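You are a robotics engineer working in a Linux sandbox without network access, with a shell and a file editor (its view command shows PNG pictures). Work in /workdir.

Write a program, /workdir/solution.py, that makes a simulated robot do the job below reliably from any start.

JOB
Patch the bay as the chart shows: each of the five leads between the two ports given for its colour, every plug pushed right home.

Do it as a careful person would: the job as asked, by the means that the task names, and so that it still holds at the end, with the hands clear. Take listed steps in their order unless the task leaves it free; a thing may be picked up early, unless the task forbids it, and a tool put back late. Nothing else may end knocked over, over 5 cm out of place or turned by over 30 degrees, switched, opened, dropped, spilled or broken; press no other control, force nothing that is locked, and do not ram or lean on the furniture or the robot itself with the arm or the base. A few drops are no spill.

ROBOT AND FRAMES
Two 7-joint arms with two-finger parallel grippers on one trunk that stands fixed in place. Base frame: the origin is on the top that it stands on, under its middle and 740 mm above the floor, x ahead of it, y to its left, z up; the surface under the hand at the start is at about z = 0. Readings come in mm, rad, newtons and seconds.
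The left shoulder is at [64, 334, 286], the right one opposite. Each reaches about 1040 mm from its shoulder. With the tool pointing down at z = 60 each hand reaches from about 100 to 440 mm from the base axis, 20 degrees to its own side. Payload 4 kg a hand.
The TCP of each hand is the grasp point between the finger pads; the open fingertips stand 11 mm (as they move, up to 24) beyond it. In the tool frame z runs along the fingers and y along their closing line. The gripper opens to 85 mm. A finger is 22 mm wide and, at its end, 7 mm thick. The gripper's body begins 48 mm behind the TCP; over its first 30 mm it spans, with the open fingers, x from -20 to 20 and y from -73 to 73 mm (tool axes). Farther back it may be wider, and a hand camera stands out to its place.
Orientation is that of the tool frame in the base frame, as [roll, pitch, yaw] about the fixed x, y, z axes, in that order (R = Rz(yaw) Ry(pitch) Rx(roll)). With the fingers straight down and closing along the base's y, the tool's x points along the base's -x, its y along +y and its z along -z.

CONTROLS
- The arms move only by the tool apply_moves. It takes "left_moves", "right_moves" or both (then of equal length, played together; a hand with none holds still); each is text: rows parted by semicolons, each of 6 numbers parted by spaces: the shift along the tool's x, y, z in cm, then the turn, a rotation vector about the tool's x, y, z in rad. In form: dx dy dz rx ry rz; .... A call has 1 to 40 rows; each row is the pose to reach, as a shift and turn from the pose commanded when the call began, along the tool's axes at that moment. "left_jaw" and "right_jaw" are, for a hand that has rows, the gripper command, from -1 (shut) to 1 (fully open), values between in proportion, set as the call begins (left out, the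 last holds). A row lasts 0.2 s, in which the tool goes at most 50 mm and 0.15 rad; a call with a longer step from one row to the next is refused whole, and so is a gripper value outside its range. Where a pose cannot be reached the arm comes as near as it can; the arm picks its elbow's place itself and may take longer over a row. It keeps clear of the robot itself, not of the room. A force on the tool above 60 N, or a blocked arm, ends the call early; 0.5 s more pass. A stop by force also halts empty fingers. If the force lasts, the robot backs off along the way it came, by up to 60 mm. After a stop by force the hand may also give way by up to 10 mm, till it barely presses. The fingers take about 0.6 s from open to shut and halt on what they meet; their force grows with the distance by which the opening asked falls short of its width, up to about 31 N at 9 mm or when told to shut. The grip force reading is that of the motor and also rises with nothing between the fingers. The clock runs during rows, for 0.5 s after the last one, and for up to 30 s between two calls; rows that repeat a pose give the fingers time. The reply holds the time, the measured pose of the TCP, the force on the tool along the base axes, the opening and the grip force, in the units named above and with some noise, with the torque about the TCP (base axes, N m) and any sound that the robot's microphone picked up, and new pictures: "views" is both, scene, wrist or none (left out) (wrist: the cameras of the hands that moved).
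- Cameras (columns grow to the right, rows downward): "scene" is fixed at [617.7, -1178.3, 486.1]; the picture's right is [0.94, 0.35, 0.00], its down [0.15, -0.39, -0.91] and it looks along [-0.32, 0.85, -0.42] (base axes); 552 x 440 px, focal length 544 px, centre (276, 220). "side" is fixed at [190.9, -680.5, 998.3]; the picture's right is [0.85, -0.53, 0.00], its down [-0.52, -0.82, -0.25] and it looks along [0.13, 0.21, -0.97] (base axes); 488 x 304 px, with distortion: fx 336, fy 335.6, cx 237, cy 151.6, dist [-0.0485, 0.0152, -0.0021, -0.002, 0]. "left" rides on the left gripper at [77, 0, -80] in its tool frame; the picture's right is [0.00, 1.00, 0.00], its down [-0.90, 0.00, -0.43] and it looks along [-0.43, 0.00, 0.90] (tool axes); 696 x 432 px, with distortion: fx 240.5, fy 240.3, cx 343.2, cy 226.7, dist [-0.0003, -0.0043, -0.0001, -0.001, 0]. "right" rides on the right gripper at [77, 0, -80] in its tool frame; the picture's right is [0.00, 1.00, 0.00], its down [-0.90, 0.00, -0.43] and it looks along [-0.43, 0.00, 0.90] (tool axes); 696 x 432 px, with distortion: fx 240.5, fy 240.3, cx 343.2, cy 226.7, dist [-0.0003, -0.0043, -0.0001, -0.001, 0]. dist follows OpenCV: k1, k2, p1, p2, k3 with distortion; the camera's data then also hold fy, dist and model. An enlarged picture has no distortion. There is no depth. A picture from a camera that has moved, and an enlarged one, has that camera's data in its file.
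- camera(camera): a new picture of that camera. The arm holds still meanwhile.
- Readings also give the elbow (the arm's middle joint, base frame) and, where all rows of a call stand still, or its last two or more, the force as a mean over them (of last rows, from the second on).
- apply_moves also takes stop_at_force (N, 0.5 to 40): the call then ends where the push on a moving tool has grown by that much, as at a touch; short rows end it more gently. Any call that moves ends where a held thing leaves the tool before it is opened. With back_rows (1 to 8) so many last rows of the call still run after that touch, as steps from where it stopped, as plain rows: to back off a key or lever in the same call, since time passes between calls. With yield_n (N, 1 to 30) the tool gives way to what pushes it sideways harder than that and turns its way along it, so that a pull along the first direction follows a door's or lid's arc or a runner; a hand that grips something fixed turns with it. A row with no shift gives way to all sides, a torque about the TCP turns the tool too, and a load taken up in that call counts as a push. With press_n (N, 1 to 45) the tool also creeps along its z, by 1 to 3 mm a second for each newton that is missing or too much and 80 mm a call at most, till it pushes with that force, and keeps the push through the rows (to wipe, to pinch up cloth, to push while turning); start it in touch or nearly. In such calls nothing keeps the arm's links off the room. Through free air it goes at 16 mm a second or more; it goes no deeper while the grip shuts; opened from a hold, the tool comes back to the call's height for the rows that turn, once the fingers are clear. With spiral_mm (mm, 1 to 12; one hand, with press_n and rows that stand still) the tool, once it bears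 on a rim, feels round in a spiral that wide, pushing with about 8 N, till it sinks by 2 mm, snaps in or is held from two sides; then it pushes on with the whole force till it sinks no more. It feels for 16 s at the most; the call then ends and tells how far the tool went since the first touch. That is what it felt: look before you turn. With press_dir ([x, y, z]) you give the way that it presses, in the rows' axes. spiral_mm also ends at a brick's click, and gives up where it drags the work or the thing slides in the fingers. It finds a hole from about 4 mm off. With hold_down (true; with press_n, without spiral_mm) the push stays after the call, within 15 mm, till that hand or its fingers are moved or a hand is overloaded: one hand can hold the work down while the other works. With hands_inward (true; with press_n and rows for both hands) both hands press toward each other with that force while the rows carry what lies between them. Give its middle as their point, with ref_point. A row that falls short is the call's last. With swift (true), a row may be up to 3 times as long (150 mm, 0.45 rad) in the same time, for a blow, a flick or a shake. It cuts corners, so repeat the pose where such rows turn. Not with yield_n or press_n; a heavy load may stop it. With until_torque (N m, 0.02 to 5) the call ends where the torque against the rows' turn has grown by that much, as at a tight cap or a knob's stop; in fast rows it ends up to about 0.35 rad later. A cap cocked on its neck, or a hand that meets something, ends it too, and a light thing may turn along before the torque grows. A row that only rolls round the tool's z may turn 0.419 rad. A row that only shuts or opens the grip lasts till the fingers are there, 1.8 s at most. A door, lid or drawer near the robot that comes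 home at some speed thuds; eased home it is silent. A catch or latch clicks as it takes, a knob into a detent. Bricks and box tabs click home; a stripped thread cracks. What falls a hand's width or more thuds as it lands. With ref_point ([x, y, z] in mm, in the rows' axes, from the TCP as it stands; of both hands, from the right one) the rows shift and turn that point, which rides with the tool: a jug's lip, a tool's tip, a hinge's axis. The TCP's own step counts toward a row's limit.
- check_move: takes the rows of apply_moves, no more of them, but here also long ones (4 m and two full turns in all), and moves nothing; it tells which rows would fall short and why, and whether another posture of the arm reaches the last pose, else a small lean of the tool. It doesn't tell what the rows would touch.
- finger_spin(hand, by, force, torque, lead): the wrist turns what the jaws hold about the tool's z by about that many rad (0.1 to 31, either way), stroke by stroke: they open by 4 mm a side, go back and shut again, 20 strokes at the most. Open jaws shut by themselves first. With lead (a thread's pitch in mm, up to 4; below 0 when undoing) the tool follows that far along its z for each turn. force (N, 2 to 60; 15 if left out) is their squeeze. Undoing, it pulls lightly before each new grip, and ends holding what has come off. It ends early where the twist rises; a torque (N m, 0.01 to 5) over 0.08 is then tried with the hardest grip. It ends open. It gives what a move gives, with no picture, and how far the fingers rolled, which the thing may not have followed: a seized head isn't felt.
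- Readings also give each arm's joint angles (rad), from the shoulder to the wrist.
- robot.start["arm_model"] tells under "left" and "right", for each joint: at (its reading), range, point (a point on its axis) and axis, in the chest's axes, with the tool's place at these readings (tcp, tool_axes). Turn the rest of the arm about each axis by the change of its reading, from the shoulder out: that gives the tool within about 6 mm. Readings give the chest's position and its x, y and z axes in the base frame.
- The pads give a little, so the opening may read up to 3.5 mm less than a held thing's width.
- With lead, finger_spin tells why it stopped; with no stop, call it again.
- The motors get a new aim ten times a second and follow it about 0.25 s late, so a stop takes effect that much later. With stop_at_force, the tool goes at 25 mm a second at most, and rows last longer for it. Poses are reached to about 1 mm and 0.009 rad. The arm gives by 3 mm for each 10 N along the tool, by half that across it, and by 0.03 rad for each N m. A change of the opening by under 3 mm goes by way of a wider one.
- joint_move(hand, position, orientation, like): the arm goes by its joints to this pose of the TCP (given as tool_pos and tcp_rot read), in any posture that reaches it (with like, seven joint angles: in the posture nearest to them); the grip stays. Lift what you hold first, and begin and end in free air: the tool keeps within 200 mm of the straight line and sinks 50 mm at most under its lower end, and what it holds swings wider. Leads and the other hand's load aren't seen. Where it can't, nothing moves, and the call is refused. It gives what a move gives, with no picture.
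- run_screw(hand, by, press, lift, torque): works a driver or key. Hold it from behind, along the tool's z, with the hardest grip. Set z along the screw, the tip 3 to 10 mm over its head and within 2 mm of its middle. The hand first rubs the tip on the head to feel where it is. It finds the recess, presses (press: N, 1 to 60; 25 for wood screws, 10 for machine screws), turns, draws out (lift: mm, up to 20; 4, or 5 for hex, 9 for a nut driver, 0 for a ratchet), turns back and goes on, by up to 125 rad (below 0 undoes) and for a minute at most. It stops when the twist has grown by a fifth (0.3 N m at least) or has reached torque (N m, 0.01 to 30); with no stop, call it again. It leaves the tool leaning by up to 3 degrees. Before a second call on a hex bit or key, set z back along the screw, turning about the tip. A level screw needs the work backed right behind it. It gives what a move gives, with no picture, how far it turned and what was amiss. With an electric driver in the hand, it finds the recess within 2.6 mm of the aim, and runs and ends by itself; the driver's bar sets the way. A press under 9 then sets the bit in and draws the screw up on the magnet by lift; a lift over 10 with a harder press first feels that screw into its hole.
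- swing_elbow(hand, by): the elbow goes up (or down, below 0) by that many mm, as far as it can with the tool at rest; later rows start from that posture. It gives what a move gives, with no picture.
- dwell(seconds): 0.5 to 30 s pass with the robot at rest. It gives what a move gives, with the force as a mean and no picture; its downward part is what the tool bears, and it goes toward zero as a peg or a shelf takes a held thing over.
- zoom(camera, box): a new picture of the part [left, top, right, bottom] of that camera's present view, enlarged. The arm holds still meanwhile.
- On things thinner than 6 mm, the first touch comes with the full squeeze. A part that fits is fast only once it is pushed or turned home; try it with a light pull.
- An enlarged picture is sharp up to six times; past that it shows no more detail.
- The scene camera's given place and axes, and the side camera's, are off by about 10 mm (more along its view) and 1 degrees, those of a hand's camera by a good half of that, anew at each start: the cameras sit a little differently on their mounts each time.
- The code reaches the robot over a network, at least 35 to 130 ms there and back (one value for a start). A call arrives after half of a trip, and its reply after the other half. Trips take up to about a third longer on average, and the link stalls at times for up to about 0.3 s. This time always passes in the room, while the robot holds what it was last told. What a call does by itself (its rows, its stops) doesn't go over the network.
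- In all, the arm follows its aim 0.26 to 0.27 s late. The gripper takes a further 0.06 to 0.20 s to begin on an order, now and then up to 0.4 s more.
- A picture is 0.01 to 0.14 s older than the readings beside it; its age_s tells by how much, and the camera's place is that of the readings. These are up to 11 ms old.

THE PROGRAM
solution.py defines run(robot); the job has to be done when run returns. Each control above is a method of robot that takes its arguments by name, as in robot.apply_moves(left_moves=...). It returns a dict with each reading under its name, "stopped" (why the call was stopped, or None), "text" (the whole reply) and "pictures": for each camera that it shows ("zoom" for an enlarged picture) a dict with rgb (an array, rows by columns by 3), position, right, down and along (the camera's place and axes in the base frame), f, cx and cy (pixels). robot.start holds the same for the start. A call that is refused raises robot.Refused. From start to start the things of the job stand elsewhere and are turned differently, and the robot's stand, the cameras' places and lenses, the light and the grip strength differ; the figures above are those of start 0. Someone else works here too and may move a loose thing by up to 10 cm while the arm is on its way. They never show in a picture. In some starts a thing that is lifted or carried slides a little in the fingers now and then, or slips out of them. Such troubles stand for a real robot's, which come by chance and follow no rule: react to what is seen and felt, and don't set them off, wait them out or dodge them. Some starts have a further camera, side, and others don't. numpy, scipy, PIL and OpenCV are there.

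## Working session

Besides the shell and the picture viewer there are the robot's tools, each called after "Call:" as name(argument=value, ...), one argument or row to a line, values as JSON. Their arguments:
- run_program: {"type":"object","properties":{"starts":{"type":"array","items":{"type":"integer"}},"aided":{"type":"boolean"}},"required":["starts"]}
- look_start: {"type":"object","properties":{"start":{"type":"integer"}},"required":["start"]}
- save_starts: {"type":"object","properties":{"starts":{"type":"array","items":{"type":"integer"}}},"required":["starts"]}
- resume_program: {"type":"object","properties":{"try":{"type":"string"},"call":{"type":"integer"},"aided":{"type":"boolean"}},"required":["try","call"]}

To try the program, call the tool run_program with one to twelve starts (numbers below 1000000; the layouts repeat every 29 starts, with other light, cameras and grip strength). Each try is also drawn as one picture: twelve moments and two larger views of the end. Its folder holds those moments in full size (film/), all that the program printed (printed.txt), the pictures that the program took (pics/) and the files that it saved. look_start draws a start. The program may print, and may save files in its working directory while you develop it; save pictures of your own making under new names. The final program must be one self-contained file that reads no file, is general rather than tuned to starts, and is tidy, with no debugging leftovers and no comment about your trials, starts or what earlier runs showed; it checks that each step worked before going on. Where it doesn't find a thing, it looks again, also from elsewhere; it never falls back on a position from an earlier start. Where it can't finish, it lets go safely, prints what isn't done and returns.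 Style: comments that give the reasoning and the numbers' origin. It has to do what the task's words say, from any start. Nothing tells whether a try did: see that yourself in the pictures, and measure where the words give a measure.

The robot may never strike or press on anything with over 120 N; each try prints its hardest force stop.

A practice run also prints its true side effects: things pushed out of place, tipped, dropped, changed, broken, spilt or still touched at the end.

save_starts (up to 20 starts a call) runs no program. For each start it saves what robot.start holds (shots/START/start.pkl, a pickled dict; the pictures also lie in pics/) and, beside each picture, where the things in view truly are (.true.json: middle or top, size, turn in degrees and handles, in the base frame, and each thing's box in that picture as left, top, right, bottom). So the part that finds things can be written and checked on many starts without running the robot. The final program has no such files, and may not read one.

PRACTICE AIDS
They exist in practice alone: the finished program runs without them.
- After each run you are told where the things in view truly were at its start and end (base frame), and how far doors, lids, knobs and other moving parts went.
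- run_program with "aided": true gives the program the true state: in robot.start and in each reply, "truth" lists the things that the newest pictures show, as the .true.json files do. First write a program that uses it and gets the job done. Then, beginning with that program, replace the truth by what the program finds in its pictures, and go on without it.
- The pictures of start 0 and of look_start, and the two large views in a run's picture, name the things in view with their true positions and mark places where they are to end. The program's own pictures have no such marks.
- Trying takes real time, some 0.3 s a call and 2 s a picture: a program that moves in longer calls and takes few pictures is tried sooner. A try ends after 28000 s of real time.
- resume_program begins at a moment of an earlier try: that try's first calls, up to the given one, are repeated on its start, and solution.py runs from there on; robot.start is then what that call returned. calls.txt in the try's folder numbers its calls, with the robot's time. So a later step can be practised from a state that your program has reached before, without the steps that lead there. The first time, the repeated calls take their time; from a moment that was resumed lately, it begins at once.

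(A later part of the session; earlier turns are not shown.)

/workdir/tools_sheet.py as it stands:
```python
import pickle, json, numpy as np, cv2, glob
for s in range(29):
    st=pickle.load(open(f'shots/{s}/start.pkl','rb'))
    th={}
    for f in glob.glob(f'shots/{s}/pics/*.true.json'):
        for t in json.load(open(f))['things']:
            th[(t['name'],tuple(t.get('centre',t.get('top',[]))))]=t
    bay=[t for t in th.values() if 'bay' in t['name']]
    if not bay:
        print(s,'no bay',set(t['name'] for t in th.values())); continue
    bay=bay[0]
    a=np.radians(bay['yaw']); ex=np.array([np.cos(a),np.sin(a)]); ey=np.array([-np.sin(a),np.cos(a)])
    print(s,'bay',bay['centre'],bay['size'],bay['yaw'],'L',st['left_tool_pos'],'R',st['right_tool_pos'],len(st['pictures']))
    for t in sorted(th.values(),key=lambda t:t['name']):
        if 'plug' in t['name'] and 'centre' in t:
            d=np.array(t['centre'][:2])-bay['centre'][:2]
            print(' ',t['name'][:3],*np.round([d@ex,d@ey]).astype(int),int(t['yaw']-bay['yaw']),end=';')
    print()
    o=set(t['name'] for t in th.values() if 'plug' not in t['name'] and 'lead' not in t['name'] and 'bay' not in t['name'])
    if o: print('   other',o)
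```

View /workdir/pics/scenes1.png

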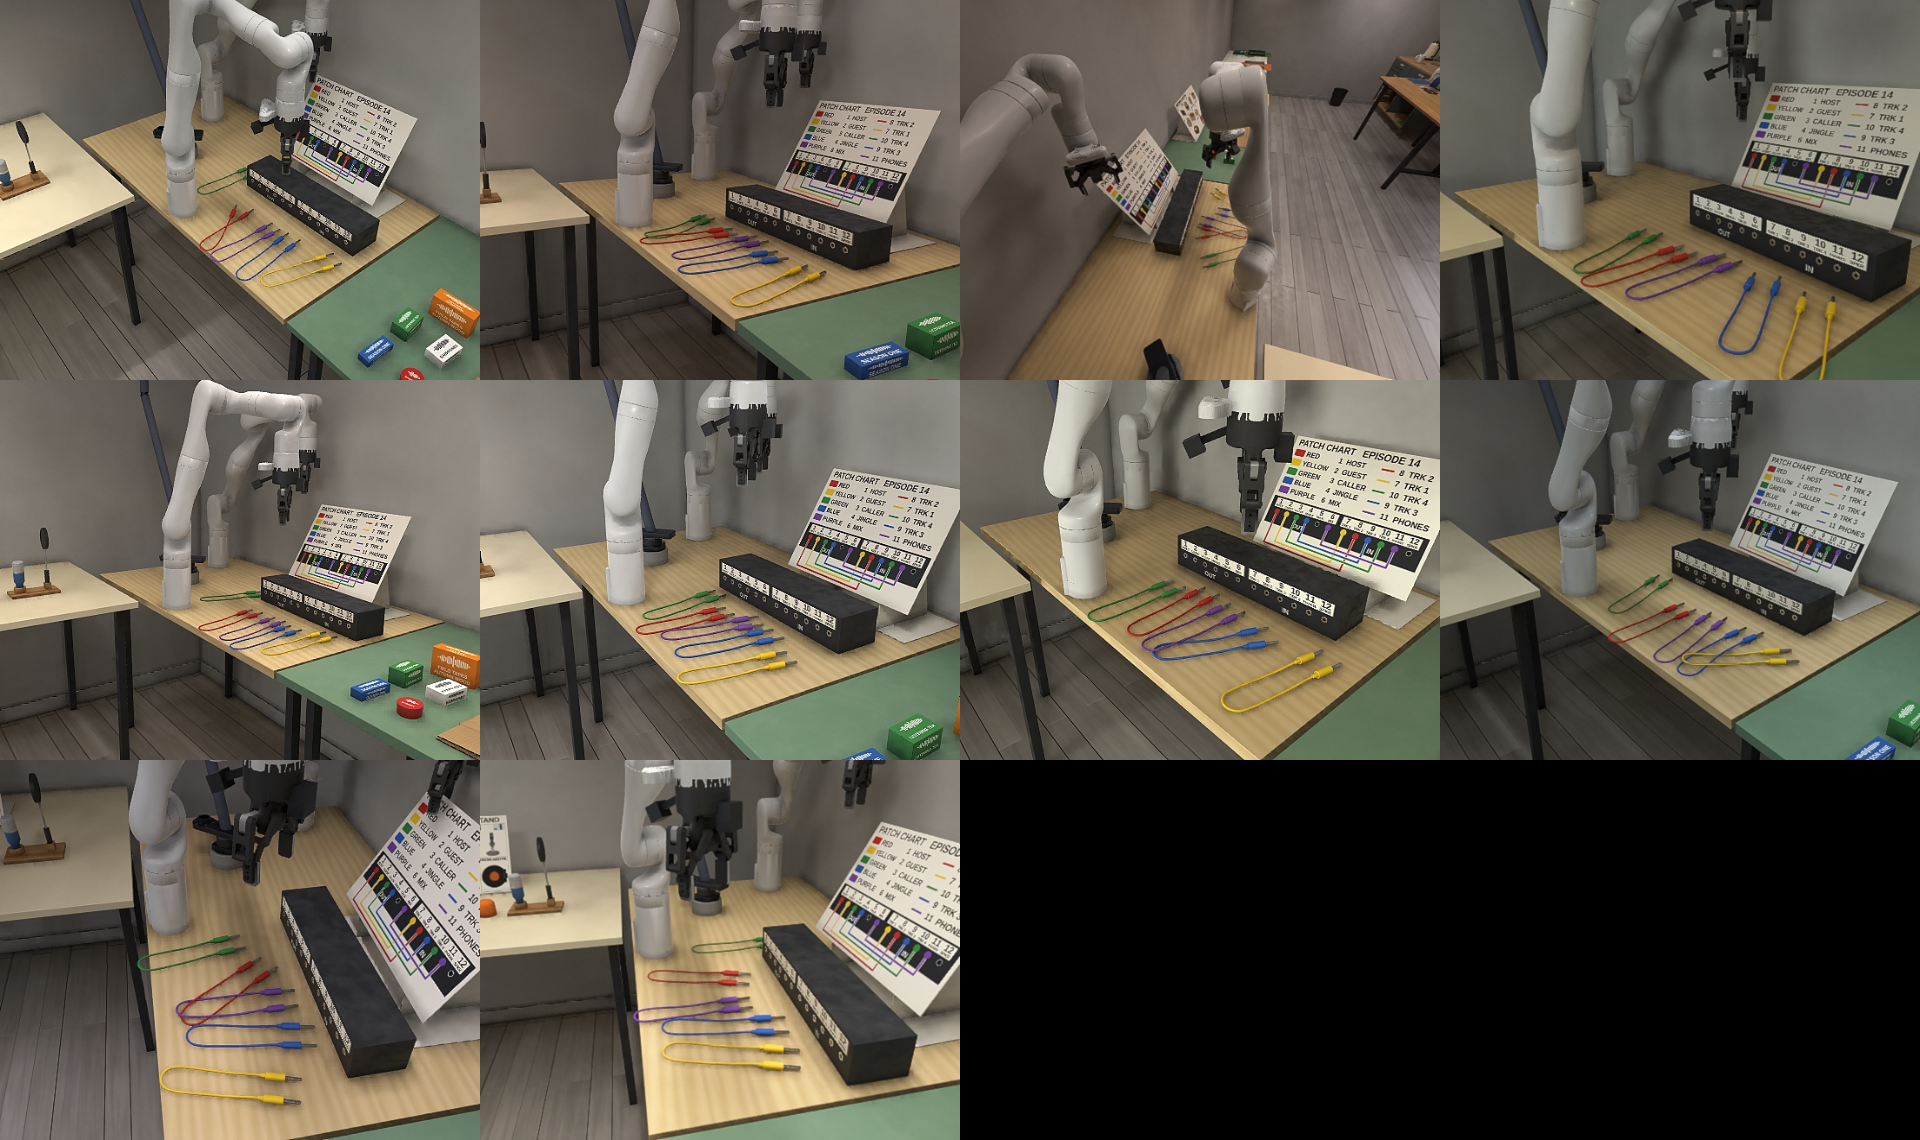

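View /workdir/pics/scenes2.png

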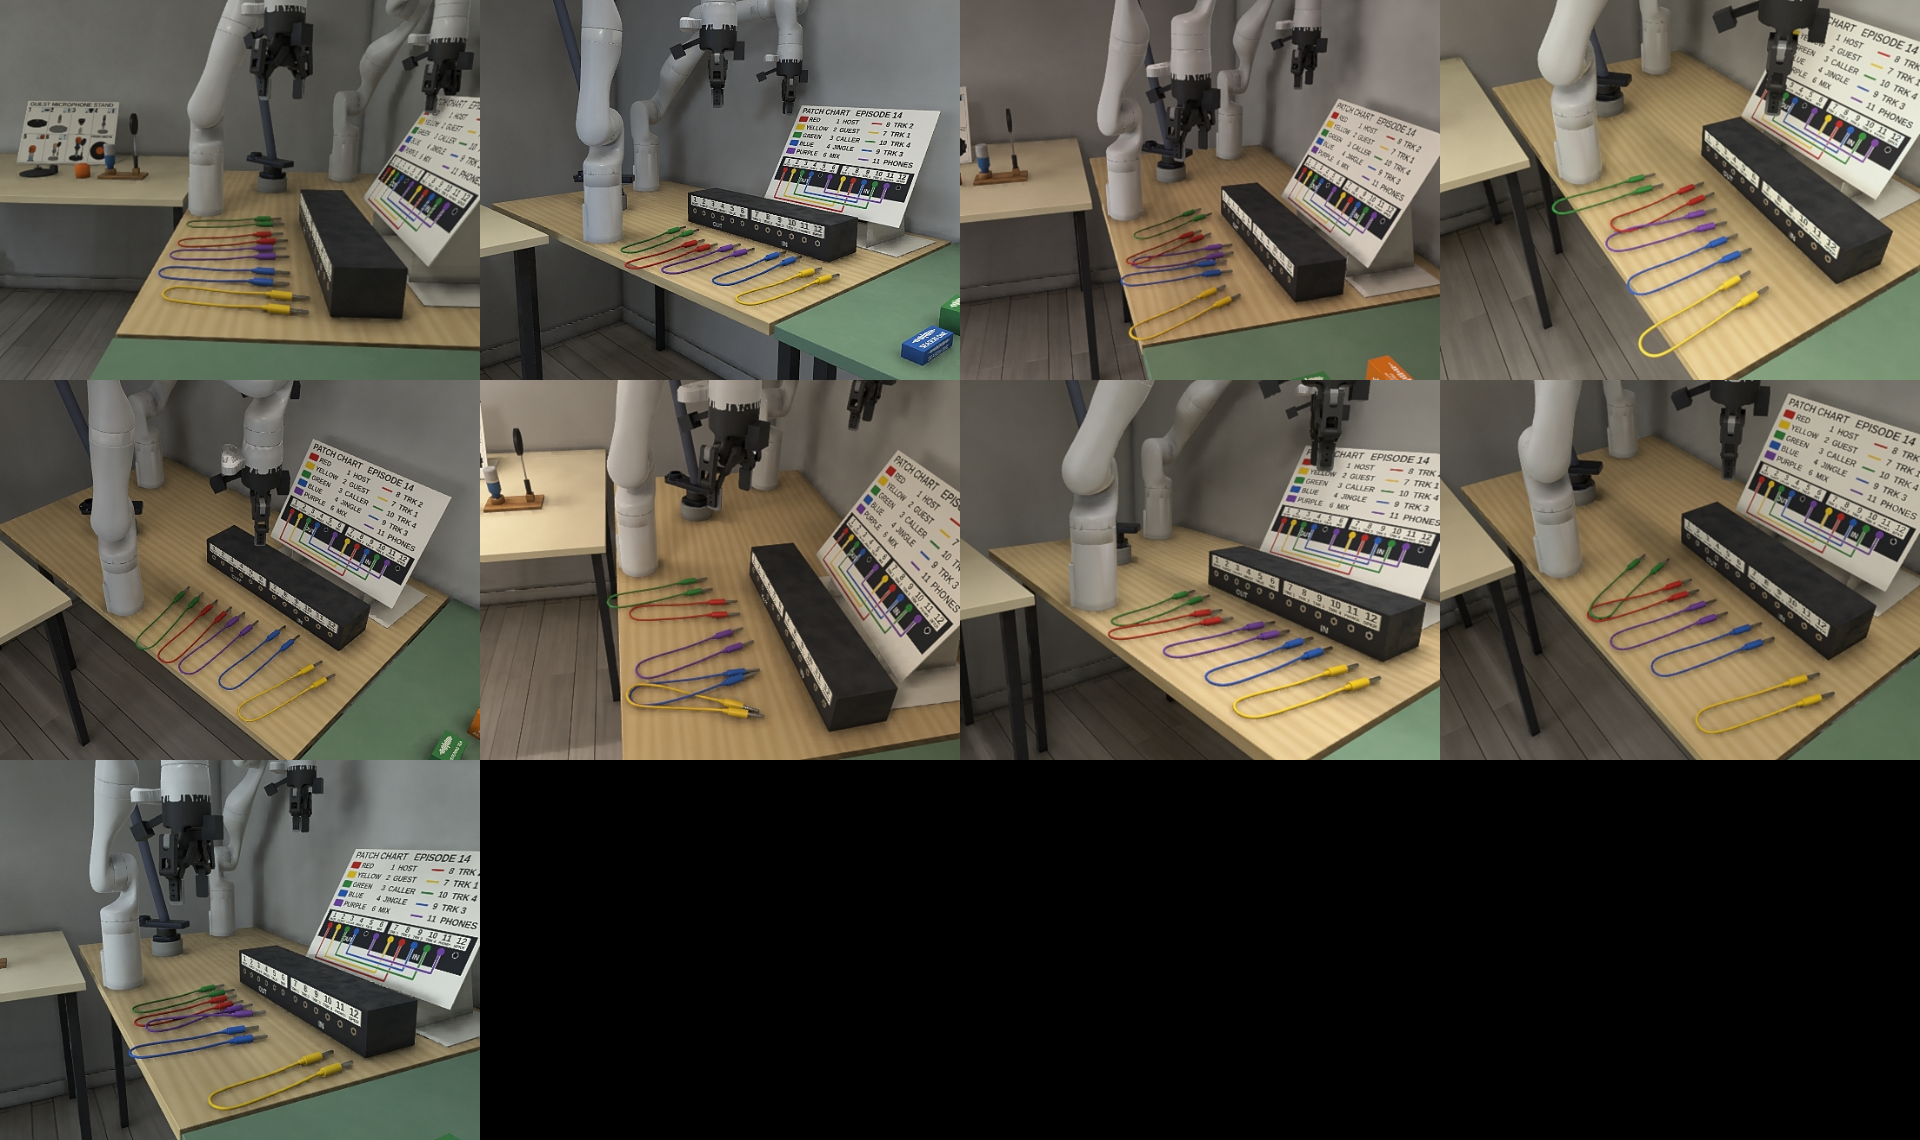

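```bash
mkdir -p /workdir/dev && cd /workdir && cat > solution.py <<'E'
import numpy as np, pickle
from scipy.spatial.transform import Rotation as Ro

def pose(r, h):
    return np.array(r[h+'_tool_pos'],float), Ro.from_euler('xyz', r[h+'_tcp_rot']).as_matrix()

class H:
    def __init__(s, robot, h):
        s.robot, s.h = robot, h
        s.r = robot.start
        s.p, s.R = pose(s.r, h)
    def rows(s, p, R, step=30, astep=0.12):
        d = s.R.T @ (p - s.p); w = Ro.from_matrix(s.R.T @ R).as_rotvec()
        n = int(max(1, np.ceil(np.linalg.norm(d)/step), np.ceil(np.linalg.norm(w)/astep)))
        return ';'.join(' '.join('%.5f'%v for v in np.r_[d/10*k/n, w*k/n]) for k in range(1,n+1))
    def go(s, p, R, jaw=None, step=30, **kw):
        p=np.array(p,float)
        a = {s.h+'_moves': s.rows(p,R,step)}
        if jaw is not None: a[s.h+'_jaw']=jaw
        s.r = s.robot.apply_moves(**a, **kw)
        s.p, s.R = p, R
        q,Q = pose(s.r,s.h)
        print('go', np.round(p,1), 'err', np.round(q-p,1), np.round(Ro.from_matrix(Q@R.T).as_rotvec(),3), s.r['stopped'], s.r[s.h+'_joint angles'], s.r[s.h+'_finger_gap'])
        return s.r

def tool(n, tilt):
    n=np.array([n[0],n[1],0.]); up=np.array([0,0,1.])
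    z=np.sin(tilt)*n-np.cos(tilt)*up; x=-np.cos(tilt)*n-np.sin(tilt)*up
    return np.c_[x,np.cross(z,x),z]

def run(robot):
    print(robot.start['truth'])
    bay=[t for t in robot.start['truth'] if t['name']=='patch bay'][0]
    a=np.radians(bay['yaw']); ex=np.array([np.cos(a),np.sin(a),0]); n=np.array([-np.sin(a),np.cos(a),0]); up=np.array([0,0,1.])
    o=np.array(bay['centre'],float); o[2]=0; o=o-55*n
    R=H(robot,'right')
    out={}
    r=R.go(o-80*n+260*up, tool(n,0), views='both'); print(r['text']); out['a']=r
    r=R.go(o+40*ex-80*n+120*up, tool(n,0.2), views='both'); out['b']=r
    r=R.go(o+100*ex-60*n+60*up, tool(n,0.4), views='both'); out['c']=r
    out['z1']=robot.zoom(camera='right', box=[232,100,464,244])
    out['z2']=robot.zoom(camera='right', box=[290,140,406,212])
    r=R.go(o+100*ex-60*n+60*up, tool(n,0.4), jaw=-0.6, views='both'); out['d']=r
    out['z3']=robot.zoom(camera='scene', box=[250,120,550,360])
    r=R.go(o+100*ex-90*n+100*up, tool(n,0.0), jaw=1, views='both'); out['e']=r
    out['z4']=robot.zoom(camera='right', box=[232,60,464,204])
    out['z5']=robot.zoom(camera='scene', box=[250,120,550,360])
    r=R.go(o+100*ex-20*n+300*up, tool(n,0.5), jaw=1, views='both'); out['f']=r
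    for k,v in out.items():
        print(k,{c:{a:(b if a!='rgb' else b.shape) for a,b in p.items()} for c,p in v['pictures'].items()})
    pickle.dump(out,open('explore0.pkl','wb'))
E
```

```text
(no output)
```

Call:
run_program(
  starts=[0],
  aided=true,
)

```text
start 0: the program ran to its end; ended at 10 s after 11 calls; force stops 0; side effects: none; picture: runs/003_start0/film.png
truly, at the start (base frame, mm): red patch lead middle [213.0, -445.0, 3.0]; red plug middle [284.0, -337.0, 7.0], turned -43.0 degrees; red plug middle [317.0, -369.0, 7.0], turned -43.0 degrees; yellow patch lead middle [478.0, -671.0, 3.0]; yellow plug middle [511.0, -546.0, 7.0], turned -25.0 degrees; yellow plug middle [553.0, -566.0, 7.0], turned -25.0 degrees; green patch lead middle [248.0, -264.0, 3.0]; green plug middle [274.0, -138.0, 7.0], turned -22.0 degrees; green plug middle [317.0, -156.0, 7.0], turned -22.0 degrees; blue patch lead middle [340.0, -579.0, 3.0]; blue plug middle [430.0, -486.0, 7.0], turned -54.0 degrees; blue plug middle [457.0, -523.0, 7.0], turned -54.0 degrees; purple patch lead middle [293.0, -474.0, 3.0]; purple plug middle [371.0, -371.0, 7.0], turned -48.0 degrees; purple plug middle [402.0, -405.0, 7.0], turned -48.0 degrees; patch bay middle [521.0, -356.0, 44.0], turned -44.0 degrees
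truly, at the end (base frame, mm): red patch lead middle [213.0, -445.0, 3.0]; red plug middle [284.0, -337.0, 7.0], turned -43.0 degrees; red plug middle [317.0, -369.0, 7.0], turned -43.0 degrees; yellow patch lead middle [478.0, -671.0, 3.0]; yellow plug middle [511.0, -546.0, 7.0], turned -25.0 degrees; yellow plug middle [553.0, -566.0, 7.0], turned -25.0 degrees; green patch lead middle [248.0, -264.0, 3.0]; green plug middle [274.0, -138.0, 7.0], turned -22.0 degrees; green plug middle [317.0, -156.0, 7.0], turned -22.0 degrees; blue patch lead middle [340.0, -579.0, 3.0]; blue plug middle [430.0, -486.0, 7.0], turned -54.0 degrees; blue plug middle [457.0, -523.0, 7.0], turned -54.0 degrees; purple patch lead middle [293.0, -474.0, 3.0]; purple plug middle [371.0, -371.0, 7.0], turned -48.0 degrees; purple plug middle [402.0, -405.0, 7.0], turned -48.0 degrees; patch bay middle [521.0, -356.0, 44.0], turned -44.0 degrees
 -0.4166]), 'f': 544.5, 'cx': 276.0, 'cy': 220.0, 'age_s': 0.063, 'rgb': (440, 552, 3)}, 'right': {'position': array([ 442.6, -582.2,  103.7]), 'right': array([-0.7227,  0.691 ,  0.0035]), 'down': array([0.4612, 0.4786, 0.7472]), 'along': array([ 0.5147,  0.5417, -0.6645]), 'f': 240.5, 'cx': 343.2, 'cy': 226.7, 'fy': 240.3, 'dist': array([-0.0003, -0.0043, -0.0001, -0.001 ,  0.    ]), 'model': 'radial', 'age_s': 0.033, 'rgb': (432, 696, 3)}}
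z3 {'zoom': {'position': array([  617.7, -1178.3,   486.1]), 'right': array([0.9367, 0.35  , 0.    ]), 'down': array([ 0.1458, -0.3902, -0.9091]), 'along': array([-0.3182,  0.8516, -0.4166]), 'f': 998.3, 'cx': 48.7, 'cy': 183.3, 'age_s': 0.099, 'rgb': (440, 552, 3)}}
e {'scene': {'position': array([  617.7, -1178.3,   486.1]), 'right': array([0.9367, 0.35  , 0.    ]), 'down': array([ 0.1458, -0.3902, -0.9091]), 'along': array([-0.3182,  0.8516, -0.4166]), 'f': 544.5, 'cx': 276.0, 'cy': 220.0, 'age_s': 0.088, 'rgb': (440, 552, 3)}, 'right': {'position': array([ 438. , -584.1,  179.6]), 'right': array([-0.7186,  0.6955, -0.004 ]), 'down': array([0.6261, 0.6494, 0.4317]), 'along': array([ 0.3029,  0.3077, -0.902 ]), 'f': 240.5, 'cx': 343.2, 'cy': 226.7, 'fy': 240.3, 'dist': array([-0.0003, -0.0043, -0.0001, -0.001 ,  0.    ]), 'model': 'radial', 'age_s': 0.025, 'rgb': (432, 696, 3)}}
z4 {'zoom': {'position': array([ 438.2, -584.2,  179.7]), 'right': array([-0.7187,  0.6954, -0.0042]), 'down': array([0.6261, 0.6497, 0.4312]), 'along': array([ 0.3026,  0.3073, -0.9022]), 'f': 719.9, 'cx': 332.6, 'cy': 501.5, 'age_s': 0.028, 'rgb': (434, 696, 3)}}
z5 {'zoom': {'position': array([  617.7, -1178.3,   486.1]), 'right': array([0.9367, 0.35  , 0.    ]), 'down': array([ 0.1458, -0.3902, -0.9091]), 'along': array([-0.3182,  0.8516, -0.4166]), 'f': 998.3, 'cx': 48.7, 'cy': 183.3, 'age_s': 0.074, 'rgb': (440, 552, 3)}}
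f {'scene': {'position': array([  617.7, -1178.3,   486.1]), 'right': array([0.9367, 0.35  , 0.    ]), 'down': array([ 0.1458, -0.3902, -0.9091]), 'along': array([-0.3182,  0.8516, -0.4166]), 'f': 544.5, 'cx': 276.0, 'cy': 220.0, 'age_s': 0.061, 'rgb': (440, 552, 3)}, 'right': {'position': array([ 468.4, -553.3,  333.7]), 'right': array([-0.7186,  0.6954, -0.0014]), 'down': array([0.4096, 0.4248, 0.8073]), 'along': array([ 0.562 ,  0.5796, -0.5901]), 'f': 240.5, 'cx': 343.2, 'cy': 226.7, 'fy': 240.3, 'dist': array([-0.0003, -0.0043, -0.0001, -0.001 ,  0.    ]), 'model': 'radial', 'age_s': 0.032, 'rgb': (432, 696, 3)}}
```

```bash
cd /workdir; ls -R runs/003_start0; cat runs/003_start0/calls.txt; grep -v "^[a-z0-9]* {'" runs/003_start0/printed.txt | cut -c1-400
```

```text
runs/003_start0:
calls.txt
explore0.pkl
film
film.png
pics
printed.txt
solution.py

runs/003_start0/film:
00_0s.png
01_2s.png
02_2s.png
03_4s.png
04_5s.png
05_5s.png
06_6s.png
07_6s.png
08_8s.png
09_10s.png
10_10s.png
11_10s.png

runs/003_start0/pics:
000_left.json
000_left.png
000_right.json
000_right.png
000_scene.json
000_scene.png
000_side.json
000_side.png
001_right.json
001_right.png
001_scene.json
001_scene.png
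002_right.json
002_right.png
002_scene.json
002_scene.png
003_right.json
003_right.png
003_scene.json
003_scene.png
004_zoom.json
004_zoom.png
005_zoom.json
005_zoom.png
006_right.json
006_right.png
006_scene.json
006_scene.png
007_zoom.json
007_zoom.png
008_right.json
008_right.png
008_scene.json
008_scene.png
009_zoom.json
009_zoom.png
010_zoom.json
010_zoom.png
011_right.json
011_right.png
011_scene.json
011_scene.png
1 2.0 s apply_moves
2 3.6 s apply_moves
3 4.8 s apply_moves
4 4.9 s zoom
5 4.9 s zoom
6 6.3 s apply_moves
7 6.5 s zoom
8 7.9 s apply_moves
9 8.0 s zoom
10 8.0 s zoom
11 10.2 s apply_moves
[{'name': 'red patch lead', 'centre': [213.0, -445.0, 3.0], 'corners': [[149.0, -489.0, 2.0], [174.0, -512.0, 2.0], [293.0, -394.0, 7.0], [260.0, -363.0, 7.0]], 'top_z': 7.0}, {'name': 'red plug', 'centre': [284.0, -337.0, 7.0], 'size': [14.0, 14.0, 74.0], 'yaw': -43.0, 'tilt': 90, 'foot_top_z': [0.0, 14.0]}, {'name': 'red plug', 'centre': [317.0, -369.0, 7.0], 'size': [14.0, 14.0, 74.0], 'yaw': -
go [ 427.2 -453.1  260. ] err [-0.1  0.7 -0.7] [-0.005 -0.001  0.002] None [0.234, 0.267, 0.709, 1.765, -0.183, 1.176, -1.81] 85.4
clock: 2.0
left_tool_pos: [453.0, -77.6, 385.6]
left_tcp_rot: [3.141, 0.0, 3.142]
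left_wrist_force: [-0.2, 0.8, 0.2]
left_wrist_torque: [0.0, 0.0, 0.02]
left_finger_gap: 85.2
left_grip_force: 0.1
left_joint angles: [0.75, 0.681, -0.157, 0.635, 0.101, 1.831, 2.295]
left_elbow: [258.4, 154.7, 615.4]
right_tool_pos: [427.1, -452.4, 259.3]
right_tcp_rot: [-3.138, -0.003, -2.337]
right_wrist_force: [-0.7, 0.4, -0.4]
right_wrist_torque: [-0.01, -0.04, 0.0]
right_finger_gap: 85.4
right_grip_force: 0.1
right_joint angles: [0.234, 0.267, 0.709, 1.765, -0.183, 1.176, -1.81]
right_elbow: [174.4, -312.2, 692.8]
right joints allow a turn about the tool's z of: [1.92, -5.061]
chest position: [-0.1, 0.3, 285.7]
chest axes: [[1.0, 0.0, 0.0], [0.0, 1.0, 0.0], [0.0, 0.0, 1.0]]
go [ 456.  -480.9  120. ] err [-1.  -0.7  1.3] [0.002 0.003 0.002] None [-0.134, 0.515, 0.527, 1.944, -0.634, 0.819, -1.279] 85.4
go [ 513.  -508.2   60. ] err [ 0.1 -0.9  0.1] [0.001 0.004 0.005] None [-0.407, 0.731, 0.33, 1.824, -0.92, 0.81, -0.963] 85.4
go [ 513.  -508.2   60. ] err [-0.1 -0.6 -0.3] [0.002 0.002 0.003] None [-0.408, 0.731, 0.328, 1.826, -0.923, 0.808, -0.958] 16.9
go [ 492.2 -529.8  100. ] err [-0.3  0.5 -0.6] [-0.001 -0.004 -0.003] None [-0.026, 0.693, 0.644, 1.724, -0.517, 0.894, -1.454] 85.1
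go [ 540.8 -479.4  300. ] err [ 0.9  1.4 -0.5] [-0.004  0.001 -0.003] None [-0.222, 0.412, 0.546, 1.534, -0.735, 1.307, -1.393] 85.1
```

View /workdir/runs/003_start0/film.png

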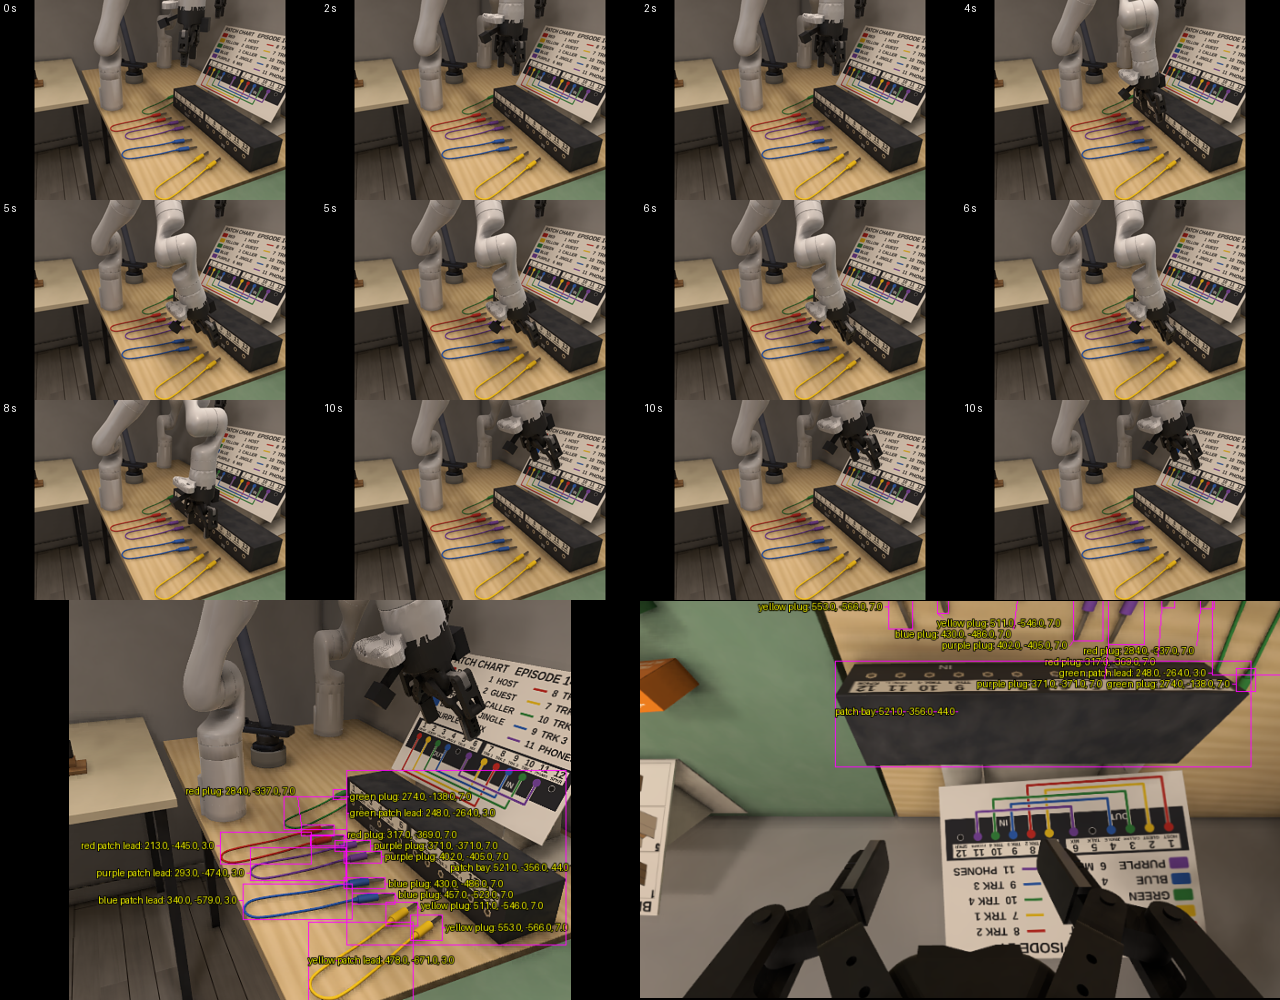

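```bash
cd /workdir/runs/003_start0/pics; python3 - <<'E'
import cv2, numpy as np
f=['001_right','002_right','003_right','006_right','004_zoom','009_zoom']
ims=[cv2.resize(cv2.imread(n+'.png'),(928,576),interpolation=cv2.INTER_CUBIC)[::-1,::-1] for n in f]
cv2.imwrite('/workdir/pics/a.png',np.vstack([np.hstack(ims[r*2:r*2+2]) for r in range(3)]))
ims=[cv2.resize(cv2.imread(n+'.png'),(828,660),interpolation=cv2.INTER_CUBIC) for n in ['007_zoom','010_zoom']]
cv2.imwrite('/workdir/pics/b.png',np.hstack(ims))
E
```

```text
(no output)
```

View /workdir/pics/a.png

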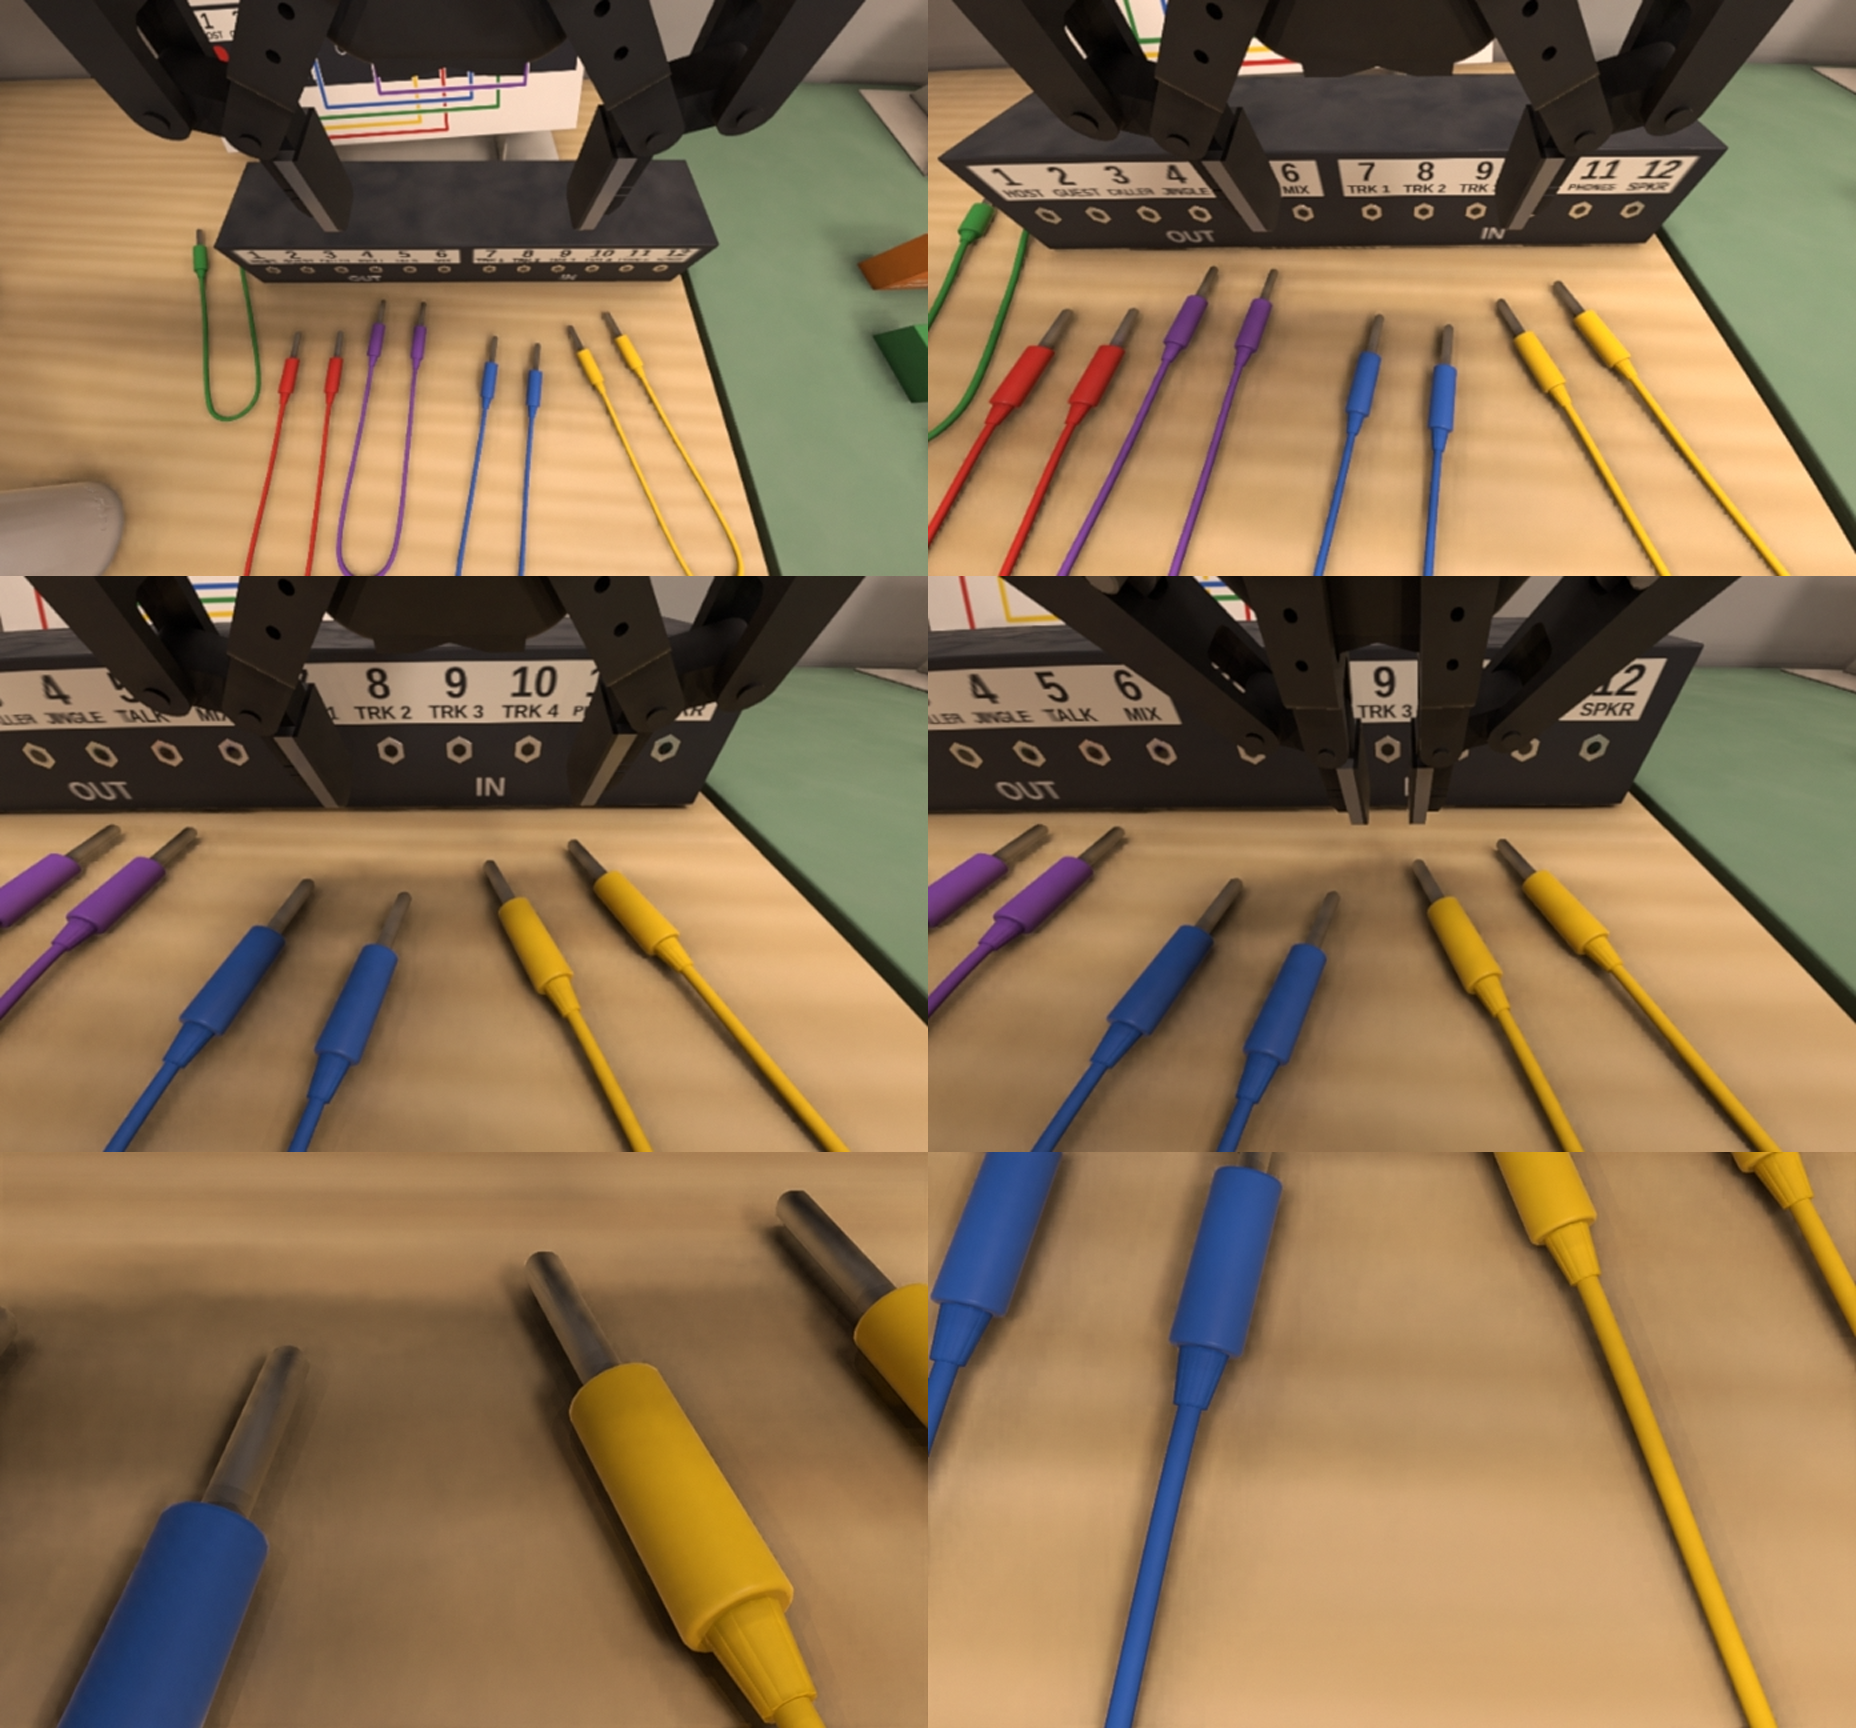

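View /workdir/pics/b.png

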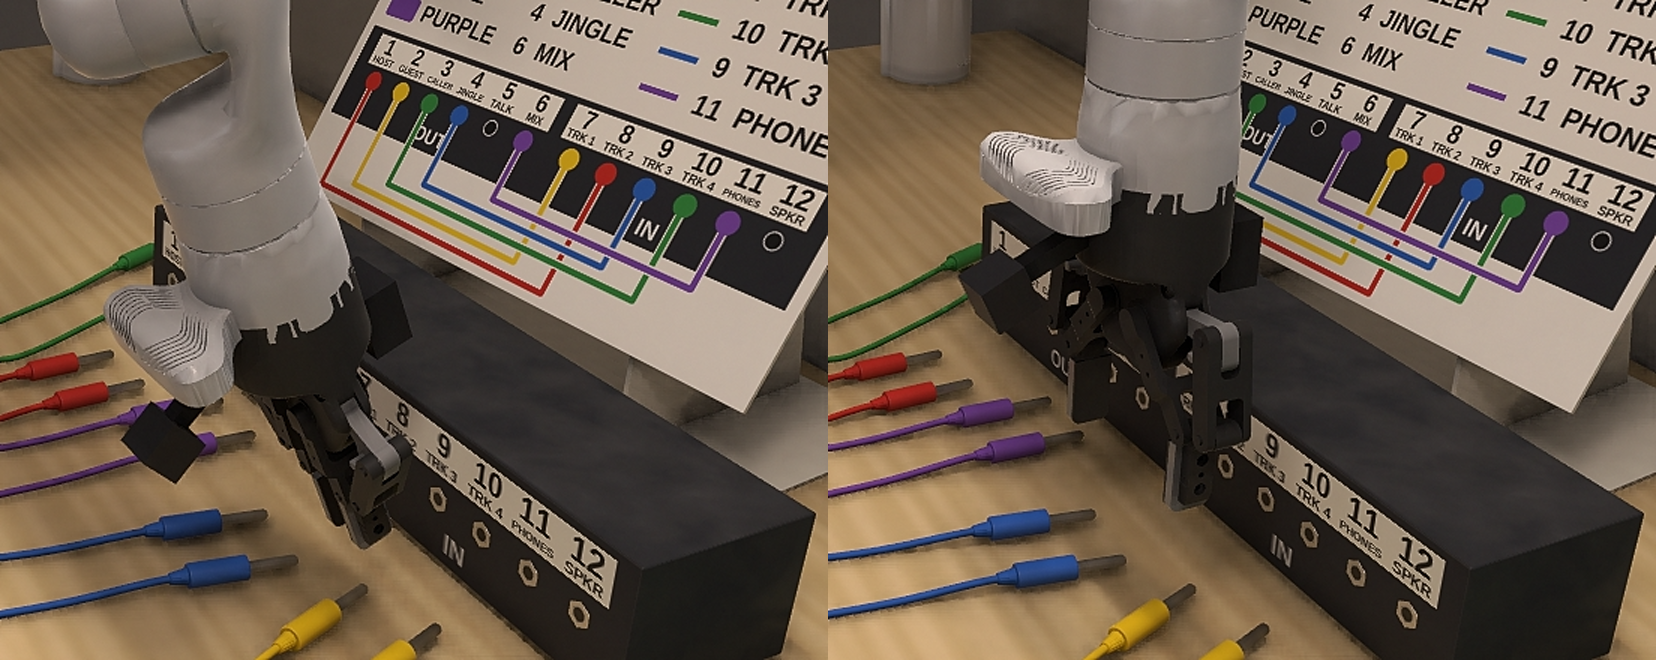

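```bash
cd /workdir; mv tools_sheet.py dev/; cat > dev/layouts.py <<'E'
import pickle, json, numpy as np, cv2, glob
tiles=[]
COL=dict(red=(40,40,220),yellow=(0,200,230),green=(40,160,40),blue=(220,90,30),purple=(170,40,140))
for s in range(29):
    th={}
    for f in glob.glob(f'shots/{s}/pics/*.true.json'):
        for t in json.load(open(f))['things']:
            th[(t['name'],tuple(t.get('centre',t.get('top',[]))))]=t
    pl=[t for t in th.values() if t['name'].endswith('plug')]
    d=sorted((int(np.hypot(t['centre'][0]-60,t['centre'][1]+330)),t['name'][:3]) for t in pl)
    P=np.array([t['centre'][:2] for t in pl]); D=np.linalg.norm(P[:,None]-P[None],axis=2)+np.eye(len(P))*999
    ch=[(t['centre'],t['yaw']) for t in th.values() if 'chart' in t['name']]
    print(s,len(pl),d[:4],'mind',np.sort(D.min(1))[::2].round()[:3],'z',max(t['centre'][2] for t in pl),'tilt',min(t['tilt'] for t in pl),ch)
E
python3 dev/layouts.py
python3 - <<'E'
import cv2, numpy as np, pickle
def ortho(p,z,origin,ex,ey,w,h,res):
    u,v=np.meshgrid(np.arange(w),np.arange(h))
    P=origin+u[...,None]*res*ex-v[...,None]*res*ey; P[...,2]=z
    d=P-p['position']; x=d@p['right'];y=d@p['down'];zz=d@p['along']
    x/=zz;y/=zz
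    k=p.get('dist',np.zeros(5)); r2=x*x+y*y; f=1+k[0]*r2+k[1]*r2*r2
    return cv2.remap(p['rgb'],(x*f*p['f']+p['cx']).astype('f4'),(y*f*p.get('fy',p['f'])+p['cy']).astype('f4'),cv2.INTER_CUBIC)[...,::-1]
ex=np.array([.707,-.707,0]);ey=np.array([.707,.707,0])
ims=[]
for s in range(29):
    st=pickle.load(open(f'/workdir/shots/{s}/start.pkl','rb'))
    p=st['pictures']['side']
    im=ortho(p,5,np.array([520,-340,0.])-450*ex+80*ey,ex,ey,380,260,2.1).copy()
    cv2.putText(im,str(s),(5,20),0,.7,(255,255,255),2); ims.append(im)
ims.append(np.zeros_like(im))
cv2.imwrite('/workdir/pics/a.png',np.vstack([np.hstack(ims[r*5:r*5+5]) for r in range(6)]))
E
```

```text
0 10 [(224, 'red'), (259, 'red'), (287, 'gre'), (310, 'gre')] mind [46. 46. 46.] z 7.0 tilt 90 []
1 10 [(157, 'gre'), (187, 'gre'), (249, 'red'), (267, 'red')] mind [38. 46. 46.] z 7.0 tilt 89 [([648.0, -187.0, 166.0], -47.0)]
2 10 [(167, 'gre'), (198, 'gre'), (235, 'red'), (279, 'red')] mind [36. 42. 45.] z 7.0 tilt 88 [([641.0, -217.0, 166.0], -45.0)]
3 10 [(143, 'gre'), (178, 'gre'), (240, 'red'), (277, 'red')] mind [44. 45. 46.] z 7.0 tilt 90 []
4 10 [(152, 'gre'), (188, 'gre'), (259, 'red'), (290, 'red')] mind [43. 45. 45.] z 7.0 tilt 90 [([650.0, -197.0, 166.0], -45.0)]
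5 10 [(272, 'gre'), (282, 'red'), (283, 'gre'), (316, 'red')] mind [45. 46. 46.] z 7.0 tilt 90 [([655.0, -193.0, 166.0], -42.0)]
6 10 [(163, 'gre'), (192, 'gre'), (220, 'red'), (254, 'red')] mind [45. 45. 46.] z 7.0 tilt 90 [([586.0, -128.0, 166.0], -42.0)]
7 10 [(215, 'gre'), (227, 'red'), (239, 'gre'), (267, 'red')] mind [46. 46. 46.] z 7.0 tilt 90 [([624.0, -159.0, 166.0], -44.0)]
8 10 [(141, 'gre'), (180, 'gre'), (280, 'red'), (312, 'red')] mind [40. 45. 46.] z 7.0 tilt 90 [([637.0, -192.0, 166.0], -46.0)]
9 10 [(161, 'gre'), (197, 'gre'), (250, 'red'), (287, 'red')] mind [43. 46. 46.] z 7.0 tilt 90 [([664.0, -222.0, 166.0], -49.0)]
10 10 [(167, 'red'), (210, 'red'), (281, 'pur'), (299, 'gre')] mind [36. 38. 44.] z 7.0 tilt 90 [([588.0, -123.0, 166.0], -45.0)]
11 10 [(171, 'gre'), (191, 'gre'), (237, 'red'), (264, 'red')] mind [39. 44. 45.] z 7.0 tilt 90 [([614.0, -169.0, 166.0], -45.0)]
12 10 [(158, 'gre'), (195, 'gre'), (287, 'red'), (325, 'red')] mind [22. 41. 42.] z 7.0 tilt 90 []
13 10 [(160, 'gre'), (195, 'gre'), (241, 'red'), (278, 'red')] mind [46. 46. 46.] z 7.0 tilt 90 [([646.0, -184.0, 166.0], -45.0)]
14 10 [(242, 'red'), (284, 'red'), (303, 'gre'), (310, 'gre')] mind [44. 45. 46.] z 7.0 tilt 90 []
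15 10 [(208, 'gre'), (237, 'gre'), (248, 'red'), (285, 'red')] mind [37. 46. 46.] z 7.0 tilt 90 []
16 10 [(180, 'gre'), (209, 'gre'), (259, 'red'), (295, 'red')] mind [45. 46. 46.] z 7.0 tilt 90 [([676.0, -226.0, 166.0], -45.0)]
17 10 [(199, 'gre'), (233, 'gre'), (282, 'red'), (324, 'red')] mind [43. 44. 46.] z 7.0 tilt 89 [([673.0, -221.0, 166.0], -48.0)]
18 10 [(150, 'gre'), (186, 'gre'), (248, 'red'), (295, 'red')] mind [46. 46. 46.] z 7.0 tilt 88 [([613.0, -156.0, 166.0], -47.0)]
19 10 [(251, 'red'), (273, 'red'), (306, 'gre'), (307, 'gre')] mind [37. 45. 45.] z 7.0 tilt 90 [([636.0, -183.0, 166.0], -43.0)]
20 10 [(182, 'gre'), (209, 'gre'), (252, 'red'), (293, 'red')] mind [44. 46. 46.] z 7.0 tilt 90 [([621.0, -175.0, 166.0], -44.0)]
21 10 [(188, 'gre'), (216, 'gre'), (233, 'red'), (273, 'red')] mind [45. 45. 46.] z 7.0 tilt 90 [([685.0, -228.0, 166.0], -47.0)]
22 10 [(184, 'gre'), (217, 'gre'), (237, 'red'), (268, 'red')] mind [31. 45. 45.] z 7.0 tilt 90 []
23 10 [(141, 'gre'), (172, 'gre'), (261, 'red'), (293, 'red')] mind [45. 45. 46.] z 7.0 tilt 90 [([615.0, -154.0, 166.0], -44.0)]
24 10 [(146, 'gre'), (183, 'gre'), (219, 'red'), (259, 'red')] mind [36. 46. 46.] z 7.0 tilt 90 [([664.0, -211.0, 166.0], -49.0)]
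25 10 [(152, 'gre'), (188, 'gre'), (256, 'red'), (288, 'red')] mind [18. 19. 45.] z 7.0 tilt 88 []
26 10 [(194, 'gre'), (221, 'gre'), (243, 'red'), (273, 'red')] mind [46. 46. 46.] z 7.0 tilt 90 [([620.0, -163.0, 166.0], -44.0)]
27 10 [(171, 'gre'), (227, 'gre'), (278, 'red'), (302, 'red')] mind [38. 45. 46.] z 7.0 tilt 90 []
28 10 [(233, 'gre'), (269, 'gre'), (293, 'red'), (325, 'red')] mind [31. 39. 43.] z 7.0 tilt 90 []
```

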